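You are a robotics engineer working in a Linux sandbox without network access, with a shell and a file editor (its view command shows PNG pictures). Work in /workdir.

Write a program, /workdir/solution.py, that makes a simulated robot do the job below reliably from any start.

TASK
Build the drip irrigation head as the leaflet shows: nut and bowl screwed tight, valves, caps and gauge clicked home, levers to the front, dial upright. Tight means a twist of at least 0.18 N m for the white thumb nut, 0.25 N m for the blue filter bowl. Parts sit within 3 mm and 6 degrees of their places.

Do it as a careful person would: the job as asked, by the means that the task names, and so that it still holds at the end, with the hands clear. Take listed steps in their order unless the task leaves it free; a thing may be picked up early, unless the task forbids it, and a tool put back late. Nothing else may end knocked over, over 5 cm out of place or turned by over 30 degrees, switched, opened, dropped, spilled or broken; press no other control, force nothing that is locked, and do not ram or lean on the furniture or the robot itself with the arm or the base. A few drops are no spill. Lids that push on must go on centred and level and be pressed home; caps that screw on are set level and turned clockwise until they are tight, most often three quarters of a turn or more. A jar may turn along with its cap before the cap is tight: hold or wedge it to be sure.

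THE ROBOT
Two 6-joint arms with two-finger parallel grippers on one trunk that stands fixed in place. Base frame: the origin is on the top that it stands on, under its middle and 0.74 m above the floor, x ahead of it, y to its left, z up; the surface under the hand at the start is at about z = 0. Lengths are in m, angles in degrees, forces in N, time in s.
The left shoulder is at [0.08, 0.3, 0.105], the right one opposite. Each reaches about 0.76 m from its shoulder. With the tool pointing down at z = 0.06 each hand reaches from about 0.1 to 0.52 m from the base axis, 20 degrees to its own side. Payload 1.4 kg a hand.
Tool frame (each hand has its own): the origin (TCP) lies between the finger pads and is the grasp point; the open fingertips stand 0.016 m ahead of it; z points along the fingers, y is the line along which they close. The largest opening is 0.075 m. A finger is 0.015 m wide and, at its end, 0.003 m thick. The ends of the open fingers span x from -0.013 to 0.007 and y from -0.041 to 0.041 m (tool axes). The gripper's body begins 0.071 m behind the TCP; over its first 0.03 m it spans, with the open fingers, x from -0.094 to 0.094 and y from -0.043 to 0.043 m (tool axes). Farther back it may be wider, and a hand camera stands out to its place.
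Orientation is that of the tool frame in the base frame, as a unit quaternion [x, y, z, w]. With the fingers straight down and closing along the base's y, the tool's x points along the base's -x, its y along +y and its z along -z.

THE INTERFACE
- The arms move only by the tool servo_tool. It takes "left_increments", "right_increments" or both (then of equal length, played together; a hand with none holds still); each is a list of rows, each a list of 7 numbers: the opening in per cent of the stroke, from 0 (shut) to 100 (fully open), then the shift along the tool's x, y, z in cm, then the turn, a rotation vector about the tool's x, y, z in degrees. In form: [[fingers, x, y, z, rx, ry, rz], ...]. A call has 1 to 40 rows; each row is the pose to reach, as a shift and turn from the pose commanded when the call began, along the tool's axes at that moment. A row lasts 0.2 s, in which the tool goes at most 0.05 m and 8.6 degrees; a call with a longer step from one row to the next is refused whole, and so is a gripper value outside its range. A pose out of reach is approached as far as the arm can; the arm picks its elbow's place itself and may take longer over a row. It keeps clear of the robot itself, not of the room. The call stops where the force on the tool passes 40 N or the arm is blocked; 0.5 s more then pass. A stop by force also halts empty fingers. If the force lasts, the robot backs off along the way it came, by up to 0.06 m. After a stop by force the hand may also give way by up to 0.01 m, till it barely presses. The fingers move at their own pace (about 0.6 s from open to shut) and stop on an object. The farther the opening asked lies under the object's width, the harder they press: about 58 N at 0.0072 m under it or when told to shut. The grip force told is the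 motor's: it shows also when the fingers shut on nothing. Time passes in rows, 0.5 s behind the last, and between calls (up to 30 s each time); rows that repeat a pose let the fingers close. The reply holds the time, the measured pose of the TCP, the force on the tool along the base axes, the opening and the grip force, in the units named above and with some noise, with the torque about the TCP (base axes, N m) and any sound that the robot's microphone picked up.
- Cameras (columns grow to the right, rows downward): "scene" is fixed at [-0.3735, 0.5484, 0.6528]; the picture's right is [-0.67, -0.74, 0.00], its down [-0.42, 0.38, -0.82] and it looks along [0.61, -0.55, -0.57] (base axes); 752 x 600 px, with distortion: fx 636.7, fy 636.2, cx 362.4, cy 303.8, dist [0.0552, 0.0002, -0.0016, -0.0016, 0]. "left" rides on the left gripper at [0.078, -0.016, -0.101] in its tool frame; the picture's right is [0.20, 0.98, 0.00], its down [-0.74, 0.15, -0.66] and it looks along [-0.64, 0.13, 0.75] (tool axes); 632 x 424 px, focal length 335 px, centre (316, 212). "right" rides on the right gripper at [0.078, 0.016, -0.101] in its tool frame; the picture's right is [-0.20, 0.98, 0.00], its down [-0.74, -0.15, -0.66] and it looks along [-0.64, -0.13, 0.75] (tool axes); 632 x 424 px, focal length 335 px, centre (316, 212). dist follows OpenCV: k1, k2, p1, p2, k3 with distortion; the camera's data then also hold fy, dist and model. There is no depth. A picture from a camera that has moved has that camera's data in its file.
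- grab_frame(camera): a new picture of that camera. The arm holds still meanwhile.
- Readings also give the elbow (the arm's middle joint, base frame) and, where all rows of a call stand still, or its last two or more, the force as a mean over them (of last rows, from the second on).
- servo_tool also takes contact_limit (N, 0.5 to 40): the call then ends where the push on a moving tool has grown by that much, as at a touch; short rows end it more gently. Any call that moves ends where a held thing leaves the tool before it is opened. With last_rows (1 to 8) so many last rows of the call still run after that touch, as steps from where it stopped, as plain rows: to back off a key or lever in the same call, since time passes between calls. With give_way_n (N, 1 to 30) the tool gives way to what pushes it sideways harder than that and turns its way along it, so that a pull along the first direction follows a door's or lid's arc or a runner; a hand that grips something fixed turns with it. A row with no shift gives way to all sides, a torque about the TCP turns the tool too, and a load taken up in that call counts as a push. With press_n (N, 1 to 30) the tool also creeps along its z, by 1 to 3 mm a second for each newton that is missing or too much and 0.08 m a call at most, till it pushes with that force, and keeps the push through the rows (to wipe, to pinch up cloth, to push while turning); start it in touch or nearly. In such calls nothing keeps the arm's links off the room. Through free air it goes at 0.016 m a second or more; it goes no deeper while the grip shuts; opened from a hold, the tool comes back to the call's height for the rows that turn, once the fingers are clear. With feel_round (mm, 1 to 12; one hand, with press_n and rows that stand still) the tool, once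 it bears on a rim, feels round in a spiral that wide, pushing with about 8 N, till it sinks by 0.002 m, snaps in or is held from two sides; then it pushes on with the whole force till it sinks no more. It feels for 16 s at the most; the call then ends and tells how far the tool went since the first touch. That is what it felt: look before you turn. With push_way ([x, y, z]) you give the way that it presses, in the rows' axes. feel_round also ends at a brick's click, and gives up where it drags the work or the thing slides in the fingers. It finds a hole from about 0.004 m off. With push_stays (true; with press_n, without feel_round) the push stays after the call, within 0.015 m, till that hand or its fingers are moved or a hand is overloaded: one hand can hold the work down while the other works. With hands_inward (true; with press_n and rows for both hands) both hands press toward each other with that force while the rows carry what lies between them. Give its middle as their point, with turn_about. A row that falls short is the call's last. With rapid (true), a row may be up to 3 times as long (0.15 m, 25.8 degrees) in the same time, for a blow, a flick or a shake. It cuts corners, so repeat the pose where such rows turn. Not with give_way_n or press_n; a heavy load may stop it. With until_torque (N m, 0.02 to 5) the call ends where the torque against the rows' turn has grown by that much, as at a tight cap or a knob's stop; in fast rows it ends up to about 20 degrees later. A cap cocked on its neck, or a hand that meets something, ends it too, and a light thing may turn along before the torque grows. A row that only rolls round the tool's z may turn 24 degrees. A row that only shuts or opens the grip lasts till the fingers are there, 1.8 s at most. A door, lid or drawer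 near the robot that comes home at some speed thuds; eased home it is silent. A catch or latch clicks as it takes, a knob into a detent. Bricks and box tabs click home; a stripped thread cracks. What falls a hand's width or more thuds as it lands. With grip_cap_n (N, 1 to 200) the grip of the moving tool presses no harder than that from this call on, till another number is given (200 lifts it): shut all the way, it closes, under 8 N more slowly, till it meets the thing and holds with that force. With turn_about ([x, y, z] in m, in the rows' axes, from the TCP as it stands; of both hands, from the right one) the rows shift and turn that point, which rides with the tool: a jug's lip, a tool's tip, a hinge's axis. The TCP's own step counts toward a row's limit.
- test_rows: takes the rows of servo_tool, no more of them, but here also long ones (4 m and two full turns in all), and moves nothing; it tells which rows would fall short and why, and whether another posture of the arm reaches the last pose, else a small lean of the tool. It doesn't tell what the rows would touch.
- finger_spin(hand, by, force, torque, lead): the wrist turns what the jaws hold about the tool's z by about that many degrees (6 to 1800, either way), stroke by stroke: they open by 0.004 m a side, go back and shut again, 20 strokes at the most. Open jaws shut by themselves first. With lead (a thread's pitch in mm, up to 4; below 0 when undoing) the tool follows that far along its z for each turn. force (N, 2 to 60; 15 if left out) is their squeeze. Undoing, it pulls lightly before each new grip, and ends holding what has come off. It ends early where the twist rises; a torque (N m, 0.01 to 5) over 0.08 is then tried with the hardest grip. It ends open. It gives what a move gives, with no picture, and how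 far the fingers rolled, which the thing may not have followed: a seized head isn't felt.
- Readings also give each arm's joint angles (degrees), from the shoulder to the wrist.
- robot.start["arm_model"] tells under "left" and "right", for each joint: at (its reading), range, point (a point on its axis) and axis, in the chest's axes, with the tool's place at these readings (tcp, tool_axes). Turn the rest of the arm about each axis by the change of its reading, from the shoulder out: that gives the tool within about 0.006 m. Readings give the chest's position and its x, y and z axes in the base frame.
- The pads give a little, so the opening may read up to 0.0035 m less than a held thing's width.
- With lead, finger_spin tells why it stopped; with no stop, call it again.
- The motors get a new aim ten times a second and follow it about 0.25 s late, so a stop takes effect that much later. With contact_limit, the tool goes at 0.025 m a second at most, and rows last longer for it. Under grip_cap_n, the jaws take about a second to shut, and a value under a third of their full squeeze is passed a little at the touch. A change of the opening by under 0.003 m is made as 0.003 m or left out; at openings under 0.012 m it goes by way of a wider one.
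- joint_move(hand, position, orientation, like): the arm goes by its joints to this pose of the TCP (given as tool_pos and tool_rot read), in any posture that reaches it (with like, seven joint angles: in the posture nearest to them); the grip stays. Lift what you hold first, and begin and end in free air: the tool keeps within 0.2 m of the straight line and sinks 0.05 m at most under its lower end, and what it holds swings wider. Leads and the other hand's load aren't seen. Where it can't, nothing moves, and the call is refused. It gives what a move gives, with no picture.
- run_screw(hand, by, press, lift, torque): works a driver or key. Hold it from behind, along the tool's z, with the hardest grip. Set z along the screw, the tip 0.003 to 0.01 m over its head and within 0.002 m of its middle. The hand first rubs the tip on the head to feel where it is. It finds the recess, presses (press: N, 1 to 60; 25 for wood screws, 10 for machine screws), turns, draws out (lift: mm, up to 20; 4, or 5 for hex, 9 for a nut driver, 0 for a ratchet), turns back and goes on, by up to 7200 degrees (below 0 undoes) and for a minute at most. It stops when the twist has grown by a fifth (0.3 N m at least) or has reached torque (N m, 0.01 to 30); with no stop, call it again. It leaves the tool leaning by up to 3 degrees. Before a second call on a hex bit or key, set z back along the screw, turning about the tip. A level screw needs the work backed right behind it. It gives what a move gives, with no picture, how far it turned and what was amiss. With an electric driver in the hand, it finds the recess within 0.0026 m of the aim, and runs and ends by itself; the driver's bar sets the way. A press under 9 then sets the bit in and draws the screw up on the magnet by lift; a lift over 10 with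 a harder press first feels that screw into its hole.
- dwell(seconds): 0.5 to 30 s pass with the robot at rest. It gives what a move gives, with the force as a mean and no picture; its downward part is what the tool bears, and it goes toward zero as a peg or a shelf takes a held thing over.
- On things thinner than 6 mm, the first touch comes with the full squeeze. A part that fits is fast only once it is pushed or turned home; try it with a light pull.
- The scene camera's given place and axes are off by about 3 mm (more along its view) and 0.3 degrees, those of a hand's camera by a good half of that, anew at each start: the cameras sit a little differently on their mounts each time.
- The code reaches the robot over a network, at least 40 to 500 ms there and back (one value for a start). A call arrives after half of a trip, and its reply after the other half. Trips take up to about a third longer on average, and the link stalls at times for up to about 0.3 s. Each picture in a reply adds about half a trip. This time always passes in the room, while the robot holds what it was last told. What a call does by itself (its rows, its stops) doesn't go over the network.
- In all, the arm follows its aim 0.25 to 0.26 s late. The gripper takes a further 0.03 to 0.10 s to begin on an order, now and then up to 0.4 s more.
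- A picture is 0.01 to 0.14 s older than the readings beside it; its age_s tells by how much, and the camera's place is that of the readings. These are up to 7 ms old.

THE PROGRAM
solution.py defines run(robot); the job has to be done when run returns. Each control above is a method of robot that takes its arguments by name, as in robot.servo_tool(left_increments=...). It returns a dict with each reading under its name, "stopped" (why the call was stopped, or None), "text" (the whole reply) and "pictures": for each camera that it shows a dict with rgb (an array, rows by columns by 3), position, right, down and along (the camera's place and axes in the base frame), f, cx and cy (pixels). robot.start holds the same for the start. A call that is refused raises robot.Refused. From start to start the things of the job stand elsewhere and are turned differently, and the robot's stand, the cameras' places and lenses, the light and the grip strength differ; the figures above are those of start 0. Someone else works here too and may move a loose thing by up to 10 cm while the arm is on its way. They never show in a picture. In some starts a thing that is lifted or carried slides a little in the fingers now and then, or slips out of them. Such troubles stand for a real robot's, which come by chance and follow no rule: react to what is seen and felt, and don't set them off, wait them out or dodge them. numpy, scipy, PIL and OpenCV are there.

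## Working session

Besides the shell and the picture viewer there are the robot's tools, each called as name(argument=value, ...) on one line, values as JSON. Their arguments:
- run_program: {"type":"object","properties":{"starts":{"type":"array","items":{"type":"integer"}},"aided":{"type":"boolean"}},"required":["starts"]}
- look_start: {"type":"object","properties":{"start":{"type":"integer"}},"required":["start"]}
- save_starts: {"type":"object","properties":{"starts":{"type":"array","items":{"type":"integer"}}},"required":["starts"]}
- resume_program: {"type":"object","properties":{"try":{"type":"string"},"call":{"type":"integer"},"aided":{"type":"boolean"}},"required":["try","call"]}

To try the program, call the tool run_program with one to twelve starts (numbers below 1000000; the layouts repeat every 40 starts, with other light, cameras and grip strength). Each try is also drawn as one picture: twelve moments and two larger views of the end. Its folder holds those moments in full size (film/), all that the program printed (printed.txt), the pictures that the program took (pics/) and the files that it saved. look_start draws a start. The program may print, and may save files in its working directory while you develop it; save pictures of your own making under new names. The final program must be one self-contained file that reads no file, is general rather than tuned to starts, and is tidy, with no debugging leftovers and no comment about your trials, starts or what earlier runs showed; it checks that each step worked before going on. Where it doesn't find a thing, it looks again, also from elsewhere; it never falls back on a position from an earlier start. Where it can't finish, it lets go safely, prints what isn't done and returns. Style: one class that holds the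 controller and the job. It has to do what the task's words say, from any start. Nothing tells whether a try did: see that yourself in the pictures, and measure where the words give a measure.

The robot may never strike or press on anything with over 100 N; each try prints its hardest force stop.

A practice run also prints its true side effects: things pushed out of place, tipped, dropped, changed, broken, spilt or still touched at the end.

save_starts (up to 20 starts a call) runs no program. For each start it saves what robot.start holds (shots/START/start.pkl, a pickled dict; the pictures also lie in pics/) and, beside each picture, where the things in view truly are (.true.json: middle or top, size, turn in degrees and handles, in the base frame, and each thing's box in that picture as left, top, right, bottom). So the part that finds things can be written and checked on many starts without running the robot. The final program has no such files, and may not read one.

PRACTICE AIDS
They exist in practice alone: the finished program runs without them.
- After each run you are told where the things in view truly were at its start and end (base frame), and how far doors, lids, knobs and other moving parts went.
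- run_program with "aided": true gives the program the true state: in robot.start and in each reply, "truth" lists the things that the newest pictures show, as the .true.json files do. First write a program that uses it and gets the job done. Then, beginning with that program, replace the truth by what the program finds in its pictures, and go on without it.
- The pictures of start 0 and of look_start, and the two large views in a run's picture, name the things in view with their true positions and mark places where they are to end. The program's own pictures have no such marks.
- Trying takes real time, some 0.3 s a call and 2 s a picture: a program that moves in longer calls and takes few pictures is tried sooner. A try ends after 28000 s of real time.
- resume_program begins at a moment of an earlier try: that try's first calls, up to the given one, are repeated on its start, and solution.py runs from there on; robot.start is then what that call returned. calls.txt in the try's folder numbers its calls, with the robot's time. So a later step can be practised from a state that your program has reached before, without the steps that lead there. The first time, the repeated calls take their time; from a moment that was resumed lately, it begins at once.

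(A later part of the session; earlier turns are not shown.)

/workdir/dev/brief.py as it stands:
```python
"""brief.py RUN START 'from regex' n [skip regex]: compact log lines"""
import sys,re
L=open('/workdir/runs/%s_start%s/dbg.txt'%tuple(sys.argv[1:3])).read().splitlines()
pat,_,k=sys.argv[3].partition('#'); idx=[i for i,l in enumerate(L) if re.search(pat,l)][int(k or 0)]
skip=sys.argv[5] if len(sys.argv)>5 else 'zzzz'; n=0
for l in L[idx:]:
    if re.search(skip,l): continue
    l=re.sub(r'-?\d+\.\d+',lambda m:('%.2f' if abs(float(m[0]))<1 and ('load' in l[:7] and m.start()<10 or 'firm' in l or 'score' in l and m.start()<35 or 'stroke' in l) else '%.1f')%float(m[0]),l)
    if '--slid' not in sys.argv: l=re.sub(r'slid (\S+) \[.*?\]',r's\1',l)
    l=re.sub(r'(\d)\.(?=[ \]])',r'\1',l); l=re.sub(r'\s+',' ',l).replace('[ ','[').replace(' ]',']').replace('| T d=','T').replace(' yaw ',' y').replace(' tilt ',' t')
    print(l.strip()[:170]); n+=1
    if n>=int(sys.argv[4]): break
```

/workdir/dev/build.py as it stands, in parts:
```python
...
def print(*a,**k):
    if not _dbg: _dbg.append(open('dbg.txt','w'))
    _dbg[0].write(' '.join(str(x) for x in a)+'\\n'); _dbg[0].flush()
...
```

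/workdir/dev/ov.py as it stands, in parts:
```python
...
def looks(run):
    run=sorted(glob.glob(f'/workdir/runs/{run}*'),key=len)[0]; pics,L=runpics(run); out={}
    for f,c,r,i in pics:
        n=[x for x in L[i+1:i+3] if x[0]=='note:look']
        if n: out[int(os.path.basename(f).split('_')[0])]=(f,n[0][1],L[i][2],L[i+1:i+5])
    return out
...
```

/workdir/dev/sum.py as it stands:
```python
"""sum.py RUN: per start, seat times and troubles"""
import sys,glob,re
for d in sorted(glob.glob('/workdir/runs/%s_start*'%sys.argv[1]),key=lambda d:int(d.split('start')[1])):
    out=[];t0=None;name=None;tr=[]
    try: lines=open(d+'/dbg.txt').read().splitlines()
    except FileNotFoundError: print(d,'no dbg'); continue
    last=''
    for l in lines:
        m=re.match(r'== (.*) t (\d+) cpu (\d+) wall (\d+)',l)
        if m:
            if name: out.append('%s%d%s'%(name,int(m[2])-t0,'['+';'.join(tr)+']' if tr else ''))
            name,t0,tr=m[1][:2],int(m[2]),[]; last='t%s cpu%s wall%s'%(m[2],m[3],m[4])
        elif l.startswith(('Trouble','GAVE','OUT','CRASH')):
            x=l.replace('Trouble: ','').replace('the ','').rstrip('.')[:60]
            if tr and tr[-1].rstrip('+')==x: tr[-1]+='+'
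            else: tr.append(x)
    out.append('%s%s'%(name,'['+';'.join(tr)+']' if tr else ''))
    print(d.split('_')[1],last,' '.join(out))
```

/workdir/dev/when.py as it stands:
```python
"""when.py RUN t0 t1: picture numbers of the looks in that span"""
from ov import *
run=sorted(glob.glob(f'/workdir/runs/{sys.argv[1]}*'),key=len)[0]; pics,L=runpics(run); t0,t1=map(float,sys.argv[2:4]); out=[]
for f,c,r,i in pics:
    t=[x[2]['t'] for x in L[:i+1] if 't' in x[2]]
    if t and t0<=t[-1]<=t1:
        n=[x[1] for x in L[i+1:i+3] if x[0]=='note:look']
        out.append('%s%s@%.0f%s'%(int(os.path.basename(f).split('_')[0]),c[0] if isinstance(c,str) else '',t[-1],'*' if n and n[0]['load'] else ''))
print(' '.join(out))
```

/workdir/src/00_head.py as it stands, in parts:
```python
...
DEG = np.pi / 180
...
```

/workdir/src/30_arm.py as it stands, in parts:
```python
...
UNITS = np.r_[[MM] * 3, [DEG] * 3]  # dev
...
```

run_program(starts=[175,182,188,198,215,222,228,238,173,169,162,196], aided=true)

```text
start 175: the program ran to its end; ended at 1555 s after 713 calls; force stops 0; side effects: none; picture: runs/033_start175/film.png
truly, at the start (base frame, m): red sealing ring middle [0.25, 0.52, 0.015], turned -90.0 degrees; orange filter pack middle [0.489, 0.688, 0.007], turned -79.0 degrees; orange filter pack middle [0.162, 0.281, 0.007], turned 175.0 degrees; orange filter pack middle [0.388, 0.349, 0.007], turned -31.0 degrees; blue filter bowl middle [0.416, 0.541, 0.029], turned -175.0 degrees; small white cap middle [0.345, 0.284, 0.009], turned -96.0 degrees; pressure gauge middle [0.441, 0.216, 0.017], turned 113.0 degrees; red valve middle [0.392, -0.025, 0.042], turned -90.0 degrees; black outlet head middle [0.134, -0.017, 0.013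], turned 25.0 degrees; blue valve middle [0.392, 0.105, 0.042], turned -90.0 degrees; black outlet head middle [0.179, -0.108, 0.016], turned -83.0 degrees; yellow valve middle [0.392, -0.09, 0.042], turned -90.0 degrees; black outlet head middle [0.198, -0.028, 0.016], turned -95.0 degrees; green valve middle [0.392, 0.04, 0.042], turned -90.0 degrees; black outlet head middle [0.289, -0.13, 0.013], turned -123.0 degrees; drip manifold middle [0.27, 0.23, 0.07], turned -90.0 degrees
truly, at the end (base frame, m): red sealing ring middle [0.271, 0.366, 0.053], turned -173.0 degrees; blue filter bowl middle [0.27, 0.365, 0.111], turned -124.0 degrees; small white cap middle [0.27, 0.365, 0.164], turned 8.0 degrees; pressure gauge middle [0.27, 0.28, 0.066], turned -90.0 degrees; red valve middle [0.262, 0.21, 0.078], turned -86.0 degrees; black outlet head middle [0.271, 0.055, 0.116], turned 96.0 degrees; blue valve middle [0.262, 0.158, 0.078], turned -89.0 degrees; black outlet head middle [0.27, 0.158, 0.116], turned -87.0 degrees; yellow valve middle [0.262, 0.107, 0.078], turned -90.0 degrees; black outlet head middle [0.27, 0.21, 0.116], turned -87.0 degrees; green valve middle [0.262, 0.055, 0.078], turned -90.0 degrees; black outlet head middle [0.27, 0.107, 0.116], turned 0.0 degrees; drip manifold middle [0.27, 0.23, 0.07], turned -90.0 degrees

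start 182: the program ran to its end; ended at 1803 s after 702 calls; force stops 0; side effects: none; picture: runs/033_start182/film.png
truly, at the start (base frame, m): red sealing ring middle [0.25, 0.32, 0.015], turned -90.0 degrees; orange filter pack middle [0.488, -0.004, 0.007], turned 48.0 degrees; orange filter pack middle [0.592, 0.232, 0.007], turned 19.0 degrees; orange filter pack middle [0.476, 0.399, 0.007], turned 99.0 degrees; orange filter pack middle [0.24, 0.417, 0.007], turned -116.0 degrees; white thumb nut middle [0.309, 0.445, 0.008], turned 37.0 degrees; blue filter bowl middle [0.399, 0.249, 0.029], turned 69.0 degrees; pressure gauge middle [0.4, -0.015, 0.03], turned -90.0 degrees; red valve middle [0.392, -0.225, 0.042], turned -90.0 degrees; black outlet head middle [0.152, -0.28, 0.013], turned -153.0 degrees; blue valve middle [0.392, -0.095, 0.042], turned -90.0 degrees; black outlet head middle [0.227, -0.349, 0.013], turned -143.0 degrees; yellow valve middle [0.392, -0.29, 0.042], turned -90.0 degrees; black outlet head middle [0.269, -0.247, 0.016], turned -116.0 degrees; green valve middle [0.392, -0.16, 0.042], turned -90.0 degrees; black outlet head middle [0.288, -0.298, 0.016], turned -94.0 degrees
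truly, at the end (base frame, m): red sealing ring middle [0.27, 0.165, 0.053], turned -140.0 degrees; blue filter bowl middle [0.27, 0.165, 0.111], turned 160.0 degrees; small white cap middle [0.27, 0.165, 0.164], turned -71.0 degrees; pressure gauge middle [0.27, 0.08, 0.066], turned -90.0 degrees; red valve middle [0.262, 0.01, 0.078], turned -89.0 degrees; black outlet head middle [0.27, -0.147, 0.116], turned -178.0 degrees; blue valve middle [0.262, -0.042, 0.078], turned -90.0 degrees; black outlet head middle [0.27, -0.094, 0.116], turned -90.0 degrees; yellow valve middle [0.262, -0.094, 0.078], turned -90.0 degrees; black outlet head middle [0.27, 0.01, 0.117], turned -178.0 degrees; green valve middle [0.262, -0.146, 0.078], turned -88.0 degrees; black outlet head middle [0.27, -0.042, 0.116], turned -88.0 degrees

start 188: the program ran to its end; ended at 1430 s after 654 calls; force stops 0; side effects: none; picture: runs/033_start188/film.png
truly, at the start (base frame, m): red sealing ring middle [0.25, 0.22, 0.015], turned -90.0 degrees; orange filter pack middle [0.163, -0.012, 0.007], turned 67.0 degrees; orange filter pack middle [0.439, 0.048, 0.007], turned -36.0 degrees; orange filter pack middle [0.473, -0.058, 0.007], turned 9.0 degrees; orange filter pack middle [0.368, 0.148, 0.007], turned -11.0 degrees; white thumb nut middle [0.28, 0.323, 0.008], turned -68.0 degrees; blue filter bowl middle [0.516, 0.199, 0.029], turned -91.0 degrees; small white cap middle [0.36, -0.024, 0.009], turned -84.0 degrees; pressure gauge middle [0.4, -0.115, 0.03], turned -90.0 degrees; red valve middle [0.392, -0.325, 0.042], turned -90.0 degrees; black outlet head middle [0.143, -0.333, 0.013], turned -139.0 degrees; blue valve middle [0.392, -0.195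, 0.042], turned -90.0 degrees; black outlet head middle [0.156, -0.416, 0.016], turned -60.0 degrees; yellow valve middle [0.392, -0.39, 0.042], turned -90.0 degrees; black outlet head middle [0.336, -0.344, 0.016], turned -97.0 degrees; green valve middle [0.392, -0.26, 0.042], turned -90.0 degrees
truly, at the end (base frame, m): blue filter bowl middle [0.27, 0.065, 0.111], turned 105.0 degrees; small white cap middle [0.27, 0.065, 0.164], turned -51.0 degrees; pressure gauge middle [0.27, -0.02, 0.066], turned -90.0 degrees; red valve middle [0.262, -0.09, 0.078], turned -89.0 degrees; black outlet head middle [0.269, -0.245, 0.116], turned 91.0 degrees; blue valve middle [0.262, -0.142, 0.078], turned -90.0 degrees; black outlet head middle [0.27, -0.142, 0.116], turned -90.0 degrees; yellow valve middle [0.262, -0.194, 0.078], turned -90.0 degrees; black outlet head middle [0.269, -0.194, 0.116], turned -91.0 degrees; green valve middle [0.262, -0.246, 0.078], turned -91.0 degrees; black outlet head middle [0.27, -0.09, 0.116], turned -92.0 degrees

start 198: the program ran to its end; ended at 1583 s after 778 calls; force stops 0; side effects: none; picture: runs/033_start198/film.png
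truly, at the start (base frame, m): red sealing ring middle [0.25, 0.22, 0.015], turned -90.0 degrees; orange filter pack middle [0.456, 0.0, 0.007], turned 61.0 degrees; orange filter pack middle [0.112, 0.114, 0.007], turned -90.0 degrees; orange filter pack middle [0.259, 0.338, 0.007], turned -165.0 degrees; orange filter pack middle [0.335, 0.434, 0.007], turned -98.0 degrees; white thumb nut middle [0.358, 0.25, 0.008], turned 117.0 degrees; blue filter bowl middle [0.46, 0.139, 0.029], turned 12.0 degrees; small white cap middle [0.357, 0.048, 0.009], turned 19.0 degrees; red valve middle [0.392, -0.325, 0.042], turned -90.0 degrees; black outlet head middle [0.148, -0.284, 0.013], turned 97.0 degrees; blue valve middle [0.392, -0.195, 0.042], turned -90.0 degrees; black outlet head middle [0.189, -0.376, 0.016], turned -117.0 degrees; yellow valve middle [0.392, -0.39, 0.042], turned -90.0 degrees; black outlet head middle [0.221, -0.329, 0.016], turned -85.0 degrees; green valve middle [0.392, -0.26, 0.042], turned -90.0 degrees; black outlet head middle [0.172, -0.434, 0.013], turned -38.0 degrees
truly, at the end (base frame, m): red sealing ring middle [0.27, 0.065, 0.053], turned -130.0 degrees; blue filter bowl middle [0.27, 0.065, 0.111], turned 151.0 degrees; small white cap middle [0.27, 0.065, 0.164], turned 34.0 degrees; pressure gauge middle [0.27, -0.02, 0.066], turned -89.0 degrees; red valve middle [0.262, -0.09, 0.078], turned -89.0 degrees; blue valve middle [0.262, -0.142, 0.078], turned -89.0 degrees; black outlet head middle [0.27, -0.142, 0.116], turned -90.0 degrees; yellow valve middle [0.262, -0.194, 0.078], turned -90.0 degrees; black outlet head middle [0.27, -0.09, 0.116], turned -88.0 degrees; green valve middle [0.262, -0.246, 0.078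], turned -89.0 degrees; black outlet head middle [0.27, -0.194, 0.116], turned 1.0 degrees

start 215: the program ran to its end; ended at 1515 s after 690 calls; force stops 0; side effects: drip gauge is still touched; picture: runs/033_start215/film.png
truly, at the start (base frame, m): red sealing ring middle [0.25, 0.52, 0.015], turned -90.0 degrees; orange filter pack middle [0.489, 0.688, 0.007], turned -79.0 degrees; orange filter pack middle [0.162, 0.281, 0.007], turned 175.0 degrees; orange filter pack middle [0.388, 0.349, 0.007], turned -31.0 degrees; white thumb nut middle [0.31, 0.64, 0.008], turned 107.0 degrees; blue filter bowl middle [0.416, 0.541, 0.029], turned -175.0 degrees; small white cap middle [0.345, 0.284, 0.009], turned -96.0 degrees; pressure gauge middle [0.441, 0.216, 0.017], turned 113.0 degrees; red valve middle [0.392, -0.025, 0.042], turned -90.0 degrees; black outlet head middle [0.134, -0.017, 0.013], turned 25.0 degrees; blue valve middle [0.392, 0.105, 0.042], turned -90.0 degrees; black outlet head middle [0.179, -0.108, 0.016], turned -83.0 degrees; black outlet head middle [0.198, -0.028, 0.016], turned -95.0 degrees; green valve middle [0.392, 0.04, 0.042], turned -90.0 degrees; black outlet head middle [0.289, -0.13, 0.013], turned -123.0 degrees; drip manifold middle [0.27, 0.23, 0.07], turned -90.0 degrees
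truly, at the end (base frame, m): red sealing ring middle [0.27, 0.365, 0.053], turned 168.0 degrees; blue filter bowl middle [0.27, 0.365, 0.111], turned -125.0 degrees; small white cap middle [0.345, 0.284, 0.009], turned -96.0 degrees; pressure gauge middle [0.029, 0.639, 0.064], turned 178.0 degrees; red valve middle [0.392, -0.025, 0.042], turned -90.0 degrees; blue valve middle [0.392, 0.105, 0.042], turned -90.0 degrees; black outlet head middle [0.179, -0.108, 0.016], turned -83.0 degrees; yellow valve middle [0.392, -0.09, 0.042], turned -90.0 degrees; green valve middle [0.392, 0.04, 0.042], turned -90.0 degrees

start 222: the program ran to its end; ended at 1443 s after 665 calls; force stops 0; side effects: none; picture: runs/033_start222/film.png
truly, at the start (base frame, m): red sealing ring middle [0.25, 0.32, 0.015], turned -90.0 degrees; orange filter pack middle [0.488, -0.004, 0.007], turned 48.0 degrees; orange filter pack middle [0.592, 0.232, 0.007], turned 19.0 degrees; orange filter pack middle [0.476, 0.399, 0.007], turned 99.0 degrees; orange filter pack middle [0.24, 0.417, 0.007], turned -116.0 degrees; white thumb nut middle [0.309, 0.445, 0.008], turned 37.0 degrees; blue filter bowl middle [0.399, 0.249, 0.029], turned 69.0 degrees; pressure gauge middle [0.4, -0.015, 0.03], turned -90.0 degrees; red valve middle [0.392, -0.225, 0.042], turned -90.0 degrees; black outlet head middle [0.152, -0.28, 0.013], turned -153.0 degrees; blue valve middle [0.392, -0.095, 0.042], turned -90.0 degrees; black outlet head middle [0.227, -0.349, 0.013], turned -143.0 degrees; yellow valve middle [0.392, -0.29, 0.042], turned -90.0 degrees; black outlet head middle [0.269, -0.247, 0.016], turned -116.0 degrees; green valve middle [0.392, -0.16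, 0.042], turned -90.0 degrees; black outlet head middle [0.288, -0.298, 0.016], turned -94.0 degrees
truly, at the end (base frame, m): red sealing ring middle [0.27, 0.164, 0.053], turned -76.0 degrees; blue filter bowl middle [0.27, 0.165, 0.111], turned 160.0 degrees; small white cap middle [0.27, 0.165, 0.164], turned -70.0 degrees; pressure gauge middle [0.27, 0.08, 0.066], turned -90.0 degrees; red valve middle [0.262, 0.01, 0.078], turned -90.0 degrees; black outlet head middle [0.269, -0.146, 0.116], turned 180.0 degrees; blue valve middle [0.262, -0.042, 0.078], turned -89.0 degrees; black outlet head middle [0.269, -0.095, 0.116], turned -90.0 degrees; yellow valve middle [0.262, -0.094, 0.078], turned -90.0 degrees; black outlet head middle [0.27, -0.042, 0.116], turned -89.0 degrees; green valve middle [0.262, -0.146, 0.078], turned -90.0 degrees; black outlet head middle [0.27, 0.01, 0.116], turned 88.0 degrees

start 228: the program ran to its end; ended at 1376 s after 631 calls; force stops 0; side effects: none; picture: runs/033_start228/film.png
truly, at the start (base frame, m): red sealing ring middle [0.25, 0.22, 0.015], turned -90.0 degrees; orange filter pack middle [0.163, -0.012, 0.007], turned 67.0 degrees; orange filter pack middle [0.439, 0.048, 0.007], turned -36.0 degrees; orange filter pack middle [0.473, -0.058, 0.007], turned 9.0 degrees; orange filter pack middle [0.368, 0.148, 0.007], turned -11.0 degrees; white thumb nut middle [0.28, 0.323, 0.008], turned -68.0 degrees; blue filter bowl middle [0.516, 0.199, 0.029], turned -91.0 degrees; small white cap middle [0.36, -0.024, 0.009], turned -84.0 degrees; pressure gauge middle [0.4, -0.115, 0.03], turned -90.0 degrees; red valve middle [0.392, -0.325, 0.042], turned -90.0 degrees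; black outlet head middle [0.143, -0.333, 0.013], turned -139.0 degrees; blue valve middle [0.392, -0.195, 0.042], turned -90.0 degrees; black outlet head middle [0.156, -0.416, 0.016], turned -60.0 degrees; yellow valve middle [0.392, -0.39, 0.042], turned -90.0 degrees; black outlet head middle [0.336, -0.344, 0.016], turned -97.0 degrees; green valve middle [0.392, -0.26, 0.042], turned -90.0 degrees
truly, at the end (base frame, m): blue filter bowl middle [0.27, 0.065, 0.111], turned 101.0 degrees; small white cap middle [0.27, 0.065, 0.164], turned -38.0 degrees; pressure gauge middle [0.27, -0.02, 0.066], turned -89.0 degrees; red valve middle [0.262, -0.09, 0.078], turned -89.0 degrees; black outlet head middle [0.269, -0.245, 0.116], turned 179.0 degrees; blue valve middle [0.262, -0.142, 0.078], turned -88.0 degrees; black outlet head middle [0.27, -0.142, 0.116], turned -87.0 degrees; yellow valve middle [0.262, -0.194, 0.078], turned -89.0 degrees; black outlet head middle [0.269, -0.194, 0.116], turned -92.0 degrees; green valve middle [0.262, -0.246, 0.078], turned -89.0 degrees; black outlet head middle [0.27, -0.09, 0.116], turned -90.0 degrees

start 238: the program ran to its end; ended at 1445 s after 666 calls; force stops 0; side effects: drip gauge is still touched; picture: runs/033_start238/film.png
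truly, at the start (base frame, m): red sealing ring middle [0.25, 0.22, 0.015], turned -90.0 degrees; orange filter pack middle [0.456, 0.0, 0.007], turned 61.0 degrees; orange filter pack middle [0.112, 0.114, 0.007], turned -90.0 degrees; orange filter pack middle [0.259, 0.338, 0.007], turned -165.0 degrees; orange filter pack middle [0.335, 0.434, 0.007], turned -98.0 degrees; white thumb nut middle [0.358, 0.25, 0.008], turned 117.0 degrees; blue filter bowl middle [0.46, 0.139, 0.029], turned 12.0 degrees; small white cap middle [0.357, 0.048, 0.009], turned 19.0 degrees; red valve middle [0.392, -0.325, 0.042], turned -90.0 degrees; black outlet head middle [0.148, -0.284, 0.013], turned 97.0 degrees; blue valve middle [0.392, -0.195, 0.042], turned -90.0 degrees; black outlet head middle [0.189, -0.376, 0.016], turned -117.0 degrees; yellow valve middle [0.392, -0.39, 0.042], turned -90.0 degrees; black outlet head middle [0.221, -0.329, 0.016], turned -85.0 degrees; green valve middle [0.392, -0.26, 0.042], turned -90.0 degrees; black outlet head middle [0.172, -0.434, 0.013], turned -38.0 degrees
truly, at the end (base frame, m): red sealing ring middle [0.27, 0.065, 0.053], turned -78.0 degrees; blue filter bowl middle [0.271, 0.064, 0.111], turned 152.0 degrees; small white cap middle [0.357, 0.048, 0.009], turned 19.0 degrees; pressure gauge middle [0.287, -0.48, 0.074], turned 153.0 degrees; red valve middle [0.392, -0.325, 0.042], turned -90.0 degrees; black outlet head middle [0.148, -0.284, 0.013], turned 97.0 degrees; blue valve middle [0.392, -0.195, 0.042], turned -90.0 degrees; black outlet head middle [0.189, -0.376, 0.016], turned -117.0 degrees; yellow valve middle [0.392, -0.39, 0.042], turned -90.0 degrees; black outlet head middle [0.221, -0.329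, 0.016], turned -85.0 degrees; green valve middle [0.392, -0.26, 0.042], turned -90.0 degrees; black outlet head middle [0.172, -0.434, 0.013], turned -38.0 degrees; drip manifold middle [0.27, -0.071, 0.07], turned -90.0 degrees; leaflet middle [0.623, -0.18, 0.133], turned -91.0 degrees

start 173: the program ran to its end; ended at 1457 s after 639 calls; force stops 0; side effects: none; picture: runs/033_start173/film.png
truly, at the start (base frame, m): orange filter pack middle [0.435, 0.453, 0.007], turned 19.0 degrees; orange filter pack middle [0.055, 0.438, 0.007], turned 135.0 degrees; orange filter pack middle [0.493, 0.305, 0.007], turned -81.0 degrees; orange filter pack middle [0.344, 0.599, 0.007], turned 124.0 degrees; blue filter bowl middle [0.347, 0.366, 0.056], turned -105.0 degrees; small white cap middle [0.323, 0.218, 0.009], turned 136.0 degrees; pressure gauge middle [0.35, 0.135, 0.03], turned -90.0 degrees; red valve middle [0.342, -0.075, 0.042], turned -90.0 degrees; black outlet head middle [0.142, -0.082, 0.016], turned -82.0 degrees; blue valve middle [0.342, 0.055, 0.042], turned -90.0 degrees; black outlet head middle [0.064, -0.063, 0.016], turned -126.0 degrees; yellow valve middle [0.342, -0.14, 0.042], turned -90.0 degrees; black outlet head middle [0.128, 0.008, 0.016], turned -80.0 degrees; green valve middle [0.342, -0.01, 0.042], turned -90.0 degrees; black outlet head middle [0.168, -0.16, 0.016], turned -55.0 degrees; drip manifold middle [0.22, 0.18, 0.07], turned -90.0 degrees
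truly, at the end (base frame, m): red sealing ring middle [0.22, 0.316, 0.053], turned -79.0 degrees; blue filter bowl middle [0.22, 0.315, 0.111], turned -139.0 degrees; small white cap middle [0.22, 0.315, 0.164], turned 137.0 degrees; pressure gauge middle [0.22, 0.23, 0.066], turned -90.0 degrees; red valve middle [0.212, 0.16, 0.078], turned -91.0 degrees; black outlet head middle [0.22, 0.109, 0.116], turned -89.0 degrees; blue valve middle [0.213, 0.108, 0.078], turned -89.0 degrees; black outlet head middle [0.221, 0.057, 0.116], turned -90.0 degrees; yellow valve middle [0.213, 0.057, 0.078], turned -90.0 degrees; black outlet head middle [0.22, 0.16, 0.116], turned -92.0 degrees; green valve middle [0.213, 0.005, 0.078], turned -90.0 degrees; black outlet head middle [0.221, 0.005, 0.116], turned 93.0 degrees; drip manifold middle [0.22, 0.18, 0.07], turned -90.0 degrees

start 169: the program ran to its end; ended at 1452 s after 741 calls; force stops 0; side effects: none; picture: runs/033_start169/film.png
truly, at the start (base frame, m): red sealing ring middle [0.25, 0.12, 0.015], turned -90.0 degrees; orange filter pack middle [0.354, 0.228, 0.007], turned -15.0 degrees; orange filter pack middle [0.183, -0.096, 0.007], turned 2.0 degrees; orange filter pack middle [0.261, 0.277, 0.007], turned -44.0 degrees; orange filter pack middle [0.51, 0.162, 0.007], turned -63.0 degrees; white thumb nut middle [0.352, 0.129, 0.008], turned 157.0 degrees; small white cap middle [0.364, -0.014, 0.009], turned 111.0 degrees; pressure gauge middle [0.4, -0.215, 0.03], turned -90.0 degrees; red valve middle [0.392, -0.425, 0.042], turned -90.0 degrees; black outlet head middle [0.126, -0.442, 0.013], turned 31.0 degrees; blue valve middle [0.392, -0.295, 0.042],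 turned -90.0 degrees; black outlet head middle [0.205, -0.469, 0.016], turned -66.0 degrees; yellow valve middle [0.392, -0.49, 0.042], turned -90.0 degrees; black outlet head middle [0.188, -0.361, 0.016], turned -83.0 degrees; green valve middle [0.392, -0.36, 0.042], turned -90.0 degrees; black outlet head middle [0.26, -0.536, 0.016], turned -71.0 degrees
truly, at the end (base frame, m): red sealing ring middle [0.27, -0.034, 0.053], turned -158.0 degrees; orange filter pack middle [0.27, -0.034, 0.107], turned -15.0 degrees; orange filter pack middle [0.27, -0.035, 0.079], turned 2.0 degrees; orange filter pack middle [0.271, -0.035, 0.093], turned -75.0 degrees; orange filter pack middle [0.27, -0.035, 0.121], turned -65.0 degrees; white thumb nut middle [0.27, -0.035, 0.135], turned 138.0 degrees; blue filter bowl middle [0.27, -0.035, 0.111], turned -47.0 degrees; small white cap middle [0.27, -0.035, 0.164], turned 173.0 degrees; pressure gauge middle [0.27, -0.12, 0.066], turned -90.0 degrees; red valve middle [0.263, -0.19, 0.078], turned -89.0 degrees; black outlet head middle [0.27, -0.346, 0.116], turned 180.0 degrees; blue valve middle [0.263, -0.242, 0.078], turned -89.0 degrees; black outlet head middle [0.271, -0.242, 0.116], turned 0.0 degrees; yellow valve middle [0.262, -0.295, 0.078], turned -83.0 degrees; black outlet head middle [0.27, -0.19, 0.116], turned -88.0 degrees; green valve middle [0.262, -0.346, 0.078], turned -90.0 degrees

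start 162: the program ran to its end; ended at 1709 s after 716 calls; force stops 0; side effects: none; picture: runs/033_start162/film.png
truly, at the start (base frame, m): red sealing ring middle [0.25, 0.22, 0.015], turned -90.0 degrees; orange filter pack middle [0.574, 0.279, 0.007], turned 112.0 degrees; orange filter pack middle [0.371, 0.162, 0.007], turned 107.0 degrees; orange filter pack middle [0.409, 0.278, 0.007], turned 165.0 degrees; orange filter pack middle [0.045, 0.158, 0.007], turned 131.0 degrees; white thumb nut middle [0.33, 0.261, 0.008], turned -165.0 degrees; blue filter bowl middle [0.48, 0.16, 0.029], turned 74.0 degrees; small white cap middle [0.4, 0.023, 0.009], turned -98.0 degrees; red valve middle [0.392, -0.325, 0.042], turned -90.0 degrees; black outlet head middle [0.193, -0.357, 0.016], turned -97.0 degrees; blue valve middle [0.392, -0.195, 0.042], turned -90.0 degrees; black outlet head middle [0.15, -0.436, 0.013], turned 52.0 degrees; yellow valve middle [0.392, -0.39, 0.042], turned -90.0 degrees; black outlet head middle [0.163, -0.239, 0.013], turned 25.0 degrees; green valve middle [0.392, -0.26, 0.042], turned -90.0 degrees; black outlet head middle [0.329, -0.452, 0.016], turned -82.0 degrees
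truly, at the end (base frame, m): red sealing ring middle [0.271, 0.065, 0.053], turned -73.0 degrees; blue filter bowl middle [0.27, 0.065, 0.111], turned 144.0 degrees; small white cap middle [0.27, 0.065, 0.164], turned -83.0 degrees; pressure gauge middle [0.27, -0.02, 0.066], turned -89.0 degrees; red valve middle [0.262, -0.09, 0.078], turned -90.0 degrees; black outlet head middle [0.27, -0.09, 0.116], turned -2.0 degrees; blue valve middle [0.262, -0.142, 0.078], turned -89.0 degrees; black outlet head middle [0.27, -0.194, 0.116], turned -180.0 degrees; yellow valve middle [0.262, -0.194, 0.078], turned -91.0 degrees; black outlet head middle [0.269, -0.246, 0.117], turned 180.0 degrees; green valve middle [0.262, -0.246, 0.078], turned -89.0 degrees; black outlet head middle [0.27, -0.142, 0.116], turned -90.0 degrees

start 196: the program ran to its end; ended at 1425 s after 670 calls; force stops 1, the hardest at 40 N; side effects: none; picture: runs/033_start196/film.png
truly, at the start (base frame, m): red sealing ring middle [0.25, 0.27, 0.015], turned -90.0 degrees; orange filter pack middle [0.416, 0.18, 0.007], turned -96.0 degrees; orange filter pack middle [0.474, 0.087, 0.007], turned -163.0 degrees; orange filter pack middle [0.357, 0.397, 0.007], turned 51.0 degrees; orange filter pack middle [0.387, 0.299, 0.007], turned -121.0 degrees; white thumb nut middle [0.222, 0.403, 0.008], turned -71.0 degrees; blue filter bowl middle [0.5, 0.306, 0.029], turned -139.0 degrees; small white cap middle [0.4, 0.112, 0.009], turned -110.0 degrees; red valve middle [0.392, -0.275, 0.042], turned -90.0 degrees; black outlet head middle [0.168, -0.327, 0.016], turned -78.0 degrees; blue valve middle [0.392, -0.145, 0.042], turned -90.0 degrees; black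 outlet head middle [0.169, -0.253, 0.013], turned 4.0 degrees; yellow valve middle [0.392, -0.34, 0.042], turned -90.0 degrees; black outlet head middle [0.221, -0.308, 0.013], turned 106.0 degrees; green valve middle [0.392, -0.21, 0.042], turned -90.0 degrees; black outlet head middle [0.32, -0.395, 0.016], turned -124.0 degrees
truly, at the end (base frame, m): blue filter bowl middle [0.27, 0.115, 0.111], turned 85.0 degrees; small white cap middle [0.27, 0.115, 0.164], turned -111.0 degrees; pressure gauge middle [0.27, 0.03, 0.066], turned -90.0 degrees; red valve middle [0.262, -0.04, 0.078], turned -90.0 degrees; black outlet head middle [0.27, -0.092, 0.116], turned -93.0 degrees; blue valve middle [0.262, -0.092, 0.078], turned -89.0 degrees; black outlet head middle [0.269, -0.196, 0.116], turned -91.0 degrees; yellow valve middle [0.262, -0.144, 0.078], turned -90.0 degrees; black outlet head middle [0.27, -0.144, 0.116], turned -88.0 degrees; green valve middle [0.262, -0.196, 0.078], turned -89.0 degrees; black outlet head middle [0.27, -0.04, 0.116], turned 174.0 degrees
```

```bash
cd /workdir && python3 dev/sum.py 033; python3 dev/brief.py 033 215 '== gauge' 30 'look'; echo; python3 dev/brief.py 033 238 '== gauge' 30 look
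```

```text
start162 t1706 cpu78 wall2786 ri172 pa64 pa50 pa45 pa54 nu325 bo224 ga76[gauge is not where it was seen] ca53 re57 bl48 ye54 gr44 he58 he58 he97 he133 en
start169 t1449 cpu55 wall2348 ri108 pa38 pa51 pa47 pa42 nu382 bo222[right arm was held up on its way] ga45 ca49 re47 bl40 ye50 gr45 he39 he42 he49 he75 en
start173 t1449 cpu58 wall2473 ri66 pa80[fingers did not close on pack (gap 0 mm);pack is not where it was seen] pa39 pa52 pa80 nu327 bo211 ga47 ca47 re46 bl46 ye48 gr50 he66 he56 he56 he53 en
start175 t1550 cpu76 wall2585 ri106 pa48 pa38 pa45 pa43 nu291 bo212 ga90 ca39 re51 bl40 ye53 gr64 he60 he50 he103 he143 en
start182 t1798 cpu77 wall3182 ri71 pa69 pa56 pa54 pa54 nu343 bo247 ga57 ca59 re119 bl51 ye63 gr56 he100[head did not click home] he64 he113 he136 en
start188 t1427 cpu71 wall2422 ri84 pa46 pa42 pa44 pa44 nu300 bo198 ga59 ca54 re50 bl46 ye64[yellow valve slid through fingers] gr42 he42 he52 he48 he119 en
start196 t1422 cpu73 wall2362 ri79 pa50 pa39 pa40 pa40 nu315 bo205 ga98 ca51 re43 bl44 ye33 gr40 he42 he49 he73 he113 en
start198 t1580 cpu92 wall2539 ri185 pa45 pa46 pa49 pa43 nu304 bo235 ga87 ca46 re43 bl38 ye42 gr43 he48 he53 he112 he79 en
start215 t1422 cpu45 wall1982 ri114 pa45 pa39 pa52 pa43 nu299 bo217 ga531[gauge does not go in++;GAVE UP gauge;gauge does not come down to its place+++] en[gauge does not come down to its place+++]
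start222 t1438 cpu70 wall2384 ri109 pa48 pa47 pa60[pack is not where it was seen] pa48 nu319 bo213 ga39 ca46 re48 bl47 ye44 gr35 he49 he46 he73 he79 en
start228 t1373 cpu69 wall2280 ri54 pa43 pa45 pa42 pa44 nu314 bo213 ga58 ca50 re49 bl43 ye41 gr42 he52 he49 he39 he115 en
start238 t1367 cpu61 wall1888 ri76 pa47 pa48 pa50 pa50 nu305 bo233 ga409[gauge does not go in+;gauge does not come down to its place++;GAVE UP gauge;gauge does not come down to its place+++] en[gauge does not come down to its place+++]
== gauge t 891 cpu 31 wall 1265
seen gauge q 3.6 turn_known False T[0 -0 1] y113 t57 z -16
plan left 7.6 lean 7 change [4.3 1.4 4.6 1.2 -5.1 1.7]
at grasp [0.4 0.2 0.5 -0.1 0.2 -0.2] 0.5
load 0.54 1.3 [0.5 -0 -1.2 0.1 0.9 -0.2] s0.7 T[0 0 0] y28 t2 z 24
to spare [402.1 182.5 8] lean 49
load 0.70 1.1 [0.8 -0.1 -0.8 -0.0 0.8 0.0] s0.7 T[5 -7 0] y27 t1 z 26
over rim 22 [-0.3 0 17.0 0.5 -0.7 -0.3]
sunk 0 [6.4 -3.7 13.5 -1.9 -1.9 -0.2] 4.2 T[11 -10 14] y27 t3 z 21
sunk 3 [6.1 -3.7 12.7 -2.0 -1.7 0.1] 8.2 T[11 -10 14] y27 t3 z 21
sunk 8 [5.7 -3.3 11.5 -1.9 -1.5 0.2] 11.7 T[11 -10 14] y27 t3 z 21
load 0.71 1.4 [1 -0.1 -1.0 -0.1 1.1 0.0] s0.7 T[5 -7 0] y27 t1 z 22
over rim 22 [0.3 -0.3 15.0 0.4 -0.9 0.1]
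sunk 0 [7.4 -3.9 13.1 -1.2 -2.6 -0.6] 5.4 T[12 -11 14] y26 t3 z 20
sunk 3 [7.2 -4.0 12.4 -1.3 -2.5 -0.6] 8.4 T[12 -11 14] y26 t4 z 20
sunk 8 [7.2 -2.8 11.1 -1.2 -2.4 -0.5] 12.8 T[12 -11 14] y26 t4 z 20
load 0.71 1.2 [0.8 -0.1 -1.0 -0.1 0.9 0.1] s0.7 T[5 -7 0] y27 t1 z 24
over rim 22 [1.7 -0 15.7 -0.2 -0.8 0.2]
sunk 0 [9.7 -4.1 13.2 -1.2 -2.7 -0.5] 6.0 T[14 -11 14] y27 t3 z 20
sunk 3 [9.3 -4.0 12.4 -1.1 -2.6 -0.5] 8.1 T[14 -11 14] y27 t3 z 20
sunk 8 [9.0 -3.7 11.4 -1.1 -2.4 -0.5] 12.7 T[14 -11 14] y27 t3 z 20
load 0.71 2.2 [1.5 -0.0 -1.8 -0.1 1.5 0.1] s0.7 T[5 -8 -0] y27 t1 z 22
over rim 22 [-1.2 1.1 15.4 0.4 -0.7 -0.2]
sunk 0 [6.5 -4.6 13.5 -1.4 -2.3 -0.3] 5.3 T[12 -12 14] y27 t4 z 20
sunk 3 [6.5 -4.5 12.7 -1.8 -2.1 -0.3] 9.0 T[12 -12 14] y27 t4 z 20
sunk 8 [6.0 -4.0 11.6 -1.8 -2.0 -0.2] 14.0 T[12 -12 14] y27 t4 z 20
load 0.71 1.8 [1.0 -0.1 -1.5 -0.1 1.1 0.1] s0.7 T[5 -7 0] y27 t1 z 25
over rim 22 [-0.8 -1.4 14.3 -0.4 -0.6 0.5]
sunk 0 [10.7 -5.0 13.1 -0.8 -3.0 -0.0] 8.4 T[15 -12 14] y27 t3 z 20
sunk 3 [10.5 -5.1 12.4 -0.7 -3.0 -0.1] 9.6 T[15 -13 14] y27 t3 z 20

== gauge t 958 cpu 45 wall 1323
seen gauge q 3.8 turn_known False T[0 -1 2] y176 t68 z -15
plan right 11.3 lean 19 change [7.2 -3.5 2.0 11.1 8.4 7.3]
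at grasp [0.5 -0.4 -0.8 0.1 -0.1 -0.0] -0.6
load 0.57 3.0 [-1.7 0.2 -1.1 -0.1 -1.2 0.2] s0.7 T[0 -1 0] y168 t1 z 29
to spare [397.6 -114.8 8] lean 54
load 0.44 4.3 [2.1 0.8 -3.5 0.1 3.4 -0.2] s0.7 T[1 1 2] y168 t1 z 24
over rim 22 [-0.3 -0.0 17.7 1.9 -3.0 0.7]
sunk 0 [8.1 1.9 13.4 1.5 -1.8 -0.1] 1.9 T[11 9 14] y168 t1 z 22
sunk 3 [7.9 1.4 12.5 1.2 -1.4 -0.4] 4.3 T[11 9 14] y168 t1 z 22
sunk 8 [7.8 0.7 11.4 0.9 -1.1 -0.5] 10.3 T[11 9 14] y168 t1 z 22
load 0.69 1.7 [1.0 0.2 -1.2 -0.0 0.7 0.1] s0.7 T[4 8 0] y168 t2 z 22
over rim 22 [0.0 0.5 15.5 -0.9 -1.1 -0.1]
sunk 0 [5.5 7.6 13.1 1.8 -1.9 1.0] 6.1 T[9 16 14] y169 t2 z 21
sunk 3 [5.6 7.1 12.3 1.8 -1.8 1] 8.1 T[9 16 14] y169 t2 z 21
sunk 8 [5.5 6.4 11.1 2.2 -1.6 1.0] 12.5 T[9 16 14] y170 t2 z 21
load 0.68 1.6 [0.9 0.2 -1.3 0.0 0.7 0.0] s0.7 T[4 9 0] y168 t2 z 22
over rim 22 [1.9 -0.6 14.8 -0.4 -0.5 -0.5]
sunk 0 [8.0 5.0 13.0 1.8 -1.9 0.4] 6.2 T[12 13 14] y169 t2 z 21
sunk 3 [7.8 4.9 12.3 2.1 -1.9 0.6] 7.5 T[12 14 14] y169 t2 z 21
sunk 8 [8.0 4.2 11.1 2.0 -1.8 0.6] 13.0 T[12 14 14] y169 t2 z 21
load 0.69 1.7 [0.9 0.1 -1.3 0.0 0.7 0.0] s0.7 T[4 9 -0] y168 t1 z 24
over rim 22 [-2.3 1.9 14.5 -0.3 -0.4 -0.3]
sunk 0 [4.5 6.9 13.1 2.0 -1.7 0.5] 5.5 T[8 15 14] y169 t2 z 21
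sunk 3 [4.5 6.5 12.4 2.0 -1.7 0.6] 8.5 T[8 16 14] y169 t2 z 21
sunk 8 [4.1 5.9 11.3 2.1 -1.5 0.6] 13.3 T[8 16 14] y169 t2 z 21
load 0.68 1.8 [1 0.1 -1.5 0.0 0.8 0.0] s0.7 T[3 8 0] y168 t1 z 23
over rim 22 [0.4 -1.6 15.6 -0.4 -0.7 -0.4]
sunk 0 [6.4 4.8 12.9 1.7 -2.1 0.7] 4.0 T[10 14 14] y169 t2 z 21
sunk 3 [6.2 4.5 12.2 1.9 -2.0 0.8] 7.7 T[10 14 14] y169 t2 z 21
```

```bash
cd /workdir && python3 dev/brief.py 033 215 '== gauge' 22 'sunk [38]' | grep -n look;  python3 dev/brief.py 033 238 '== gauge' 22 'sunk [38]' | grep -n look; cd dev; export OMP_NUM_THREADS=1; python3 when.py 033_start215 890 960; python3 when.py 033_start238 958 1030; cat ov.py
```

```text
2:look left score 0.38 n 21 reach 6 surprise 0.8 moved [0 0 -0 0 0 0]
388l@891 390l@896 397l@913* 400l@918* 413l@937* 421l@951*
451r@970 459r@985* 463r@990* 475r@1008* 489r@1028*
"""ov.py out cols scale RUN:pic[,pic..] ... : pictures with the model edges drawn (o) or plain"""
from lib import *
KN={k.name:k for k in KINDS}
def looks(run):
    run=sorted(glob.glob(f'/workdir/runs/{run}*'),key=len)[0]; pics,L=runpics(run); out={}
    for f,c,r,i in pics:
        n=[x for x in L[i+1:i+3] if x[0]=='note:look']
        if n: out[int(os.path.basename(f).split('_')[0])]=(f,n[0][1],L[i][2],L[i+1:i+5])
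    return out
def view_of(f,n):
    v=make_view(loadpic(f)); v.pose=n['camera']; v.screens=hand_screens(n['tool'],n['gap']); return v
if __name__=='__main__':
    out,cols,scale=sys.argv[1],int(sys.argv[2]),float(sys.argv[3]); ims=[]
    for a in sys.argv[4:]:
        run,ps=a.split(':'); Ls=looks(run)
        for p in ps.split(','):
            f,n,_,after=Ls[int(p.rstrip('o'))]; v=view_of(f,n)
            im=cv2.resize(np.clip(v.image*1.15,0,255).astype(np.uint8)[:,:,::-1],None,fx=scale,fy=scale,interpolation=cv2.INTER_CUBIC)
            if p.endswith('o'):
                S=joined(placed(FIXTURES,n['bench']),*[placed(KN[k].shape,P) for k,P,_ in n['parts'] if P is not None])
                if n.get('load'):
                    P=[x[1]['pose'] for x in after if x[0]=='note:load']; S=joined(S,placed(KN[n['load'][0]].shape,P[0] if P else n['tool']@n['load'][1]))
                im=draw(v,expected_edges(v,S),None,scale,im)
            cv2.putText(im,run+':'+p,(4,14),0,0.5,(0,255,255),1); ims.append(im)
    while len(ims)%cols: ims.append(0*ims[0])
    cv2.imwrite(out,np.vstack([np.hstack(ims[k:k+cols]) for k in range(0,len(ims),cols)]))
```

```bash
cd /workdir/dev; export OMP_NUM_THREADS=1; python3 ov.py /tmp/a.png 2 1.2 033_start215:397o,400o 033_start238:459o,463o; python3 - <<'E'
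from ov import *
for run,ps in (('033_start215',(388,390,397,400,413)),('033_start238',(451,459,463,475))):
    Ls=looks(run)
    for p in ps:
        f,n,r,_=Ls[p]; print(run[-3:],p,'score %.2f'%n['score'],n['anchored'],(n['q']/DEG).round(), 'sd',None if n['sighting'] is None else (np.sqrt(np.diag(np.linalg.pinv(n['sighting'][4])))/UNITS).round(1),[ (t['name'][:6],t['centre']) for t in r['truth'] if 'rack' in t['name'] or 'gauge' in t['name']], n['bench'][:3,3].round(4))
E
```

```text
215 388 score 0.68 True [18. -7. 94. 84.  2. -2.] sd [0.8 0.5 0.3 0.1 0.3 0.1] [('pressu', [0.441, 0.216, 0.017])] [ 0.2721  0.2274 -0.    ]
215 390 score 0.38 False [ -6.  42.  54.  85.   3. -37.] sd None [('pressu', [0.441, 0.216, 0.017])] [ 0.2721  0.2274 -0.    ]
215 397 score 0.62 True [ -3.  -0. 127.  21.  41.  39.] sd [0.2 0.2 0.2 0.1 0.1 0.1] [('pressu', [0.399, 0.19, 0.047])] [ 0.2721  0.2274 -0.    ]
215 400 score 0.68 True [ -4.  -0. 128.  17.  41.  38.] sd [0.4 0.2 0.2 0.1 0.3 0.1] [('pressu', [0.405, 0.179, 0.048])] [ 0.2721  0.2274 -0.    ]
215 413 score 0.64 True [ -5.  -0. 129.  15.  41.  38.] sd [0.4 0.2 0.2 0.1 0.3 0.1] [('pressu', [0.405, 0.178, 0.045])] [ 0.2721  0.2274 -0.    ]
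238 451 score 0.68 True [ 42.  42.  55.  82.   4. -46.] sd [0.2 0.2 0.3 0.1 0.1 0.1] [('pressu', [0.398, -0.063, 0.02])] [ 0.2676 -0.0698 -0.    ]
238 459 score 0.61 True [ 12.   6. 122.  20. -48. -46.] sd [0.2 0.3 0.2 0.1 0.1 0.1] [('pressu', [0.395, -0.12, 0.052])] [ 0.2676 -0.0698 -0.    ]
238 463 score 0.61 True [ 13.   6. 123.  17. -46. -46.] sd [0.2 0.6 0.2 0.1 0.1 0.1] [('pressu', [0.4, -0.117, 0.046])] [ 0.2676 -0.0698 -0.    ]
238 475 score 0.64 True [ 15.   8. 120.  18. -44. -45.] sd [0.2 0.5 0.2 0.1 0.1 0.1] [('pressu', [0.403, -0.108, 0.045])] [ 0.2676 -0.0698 -0.    ]
```

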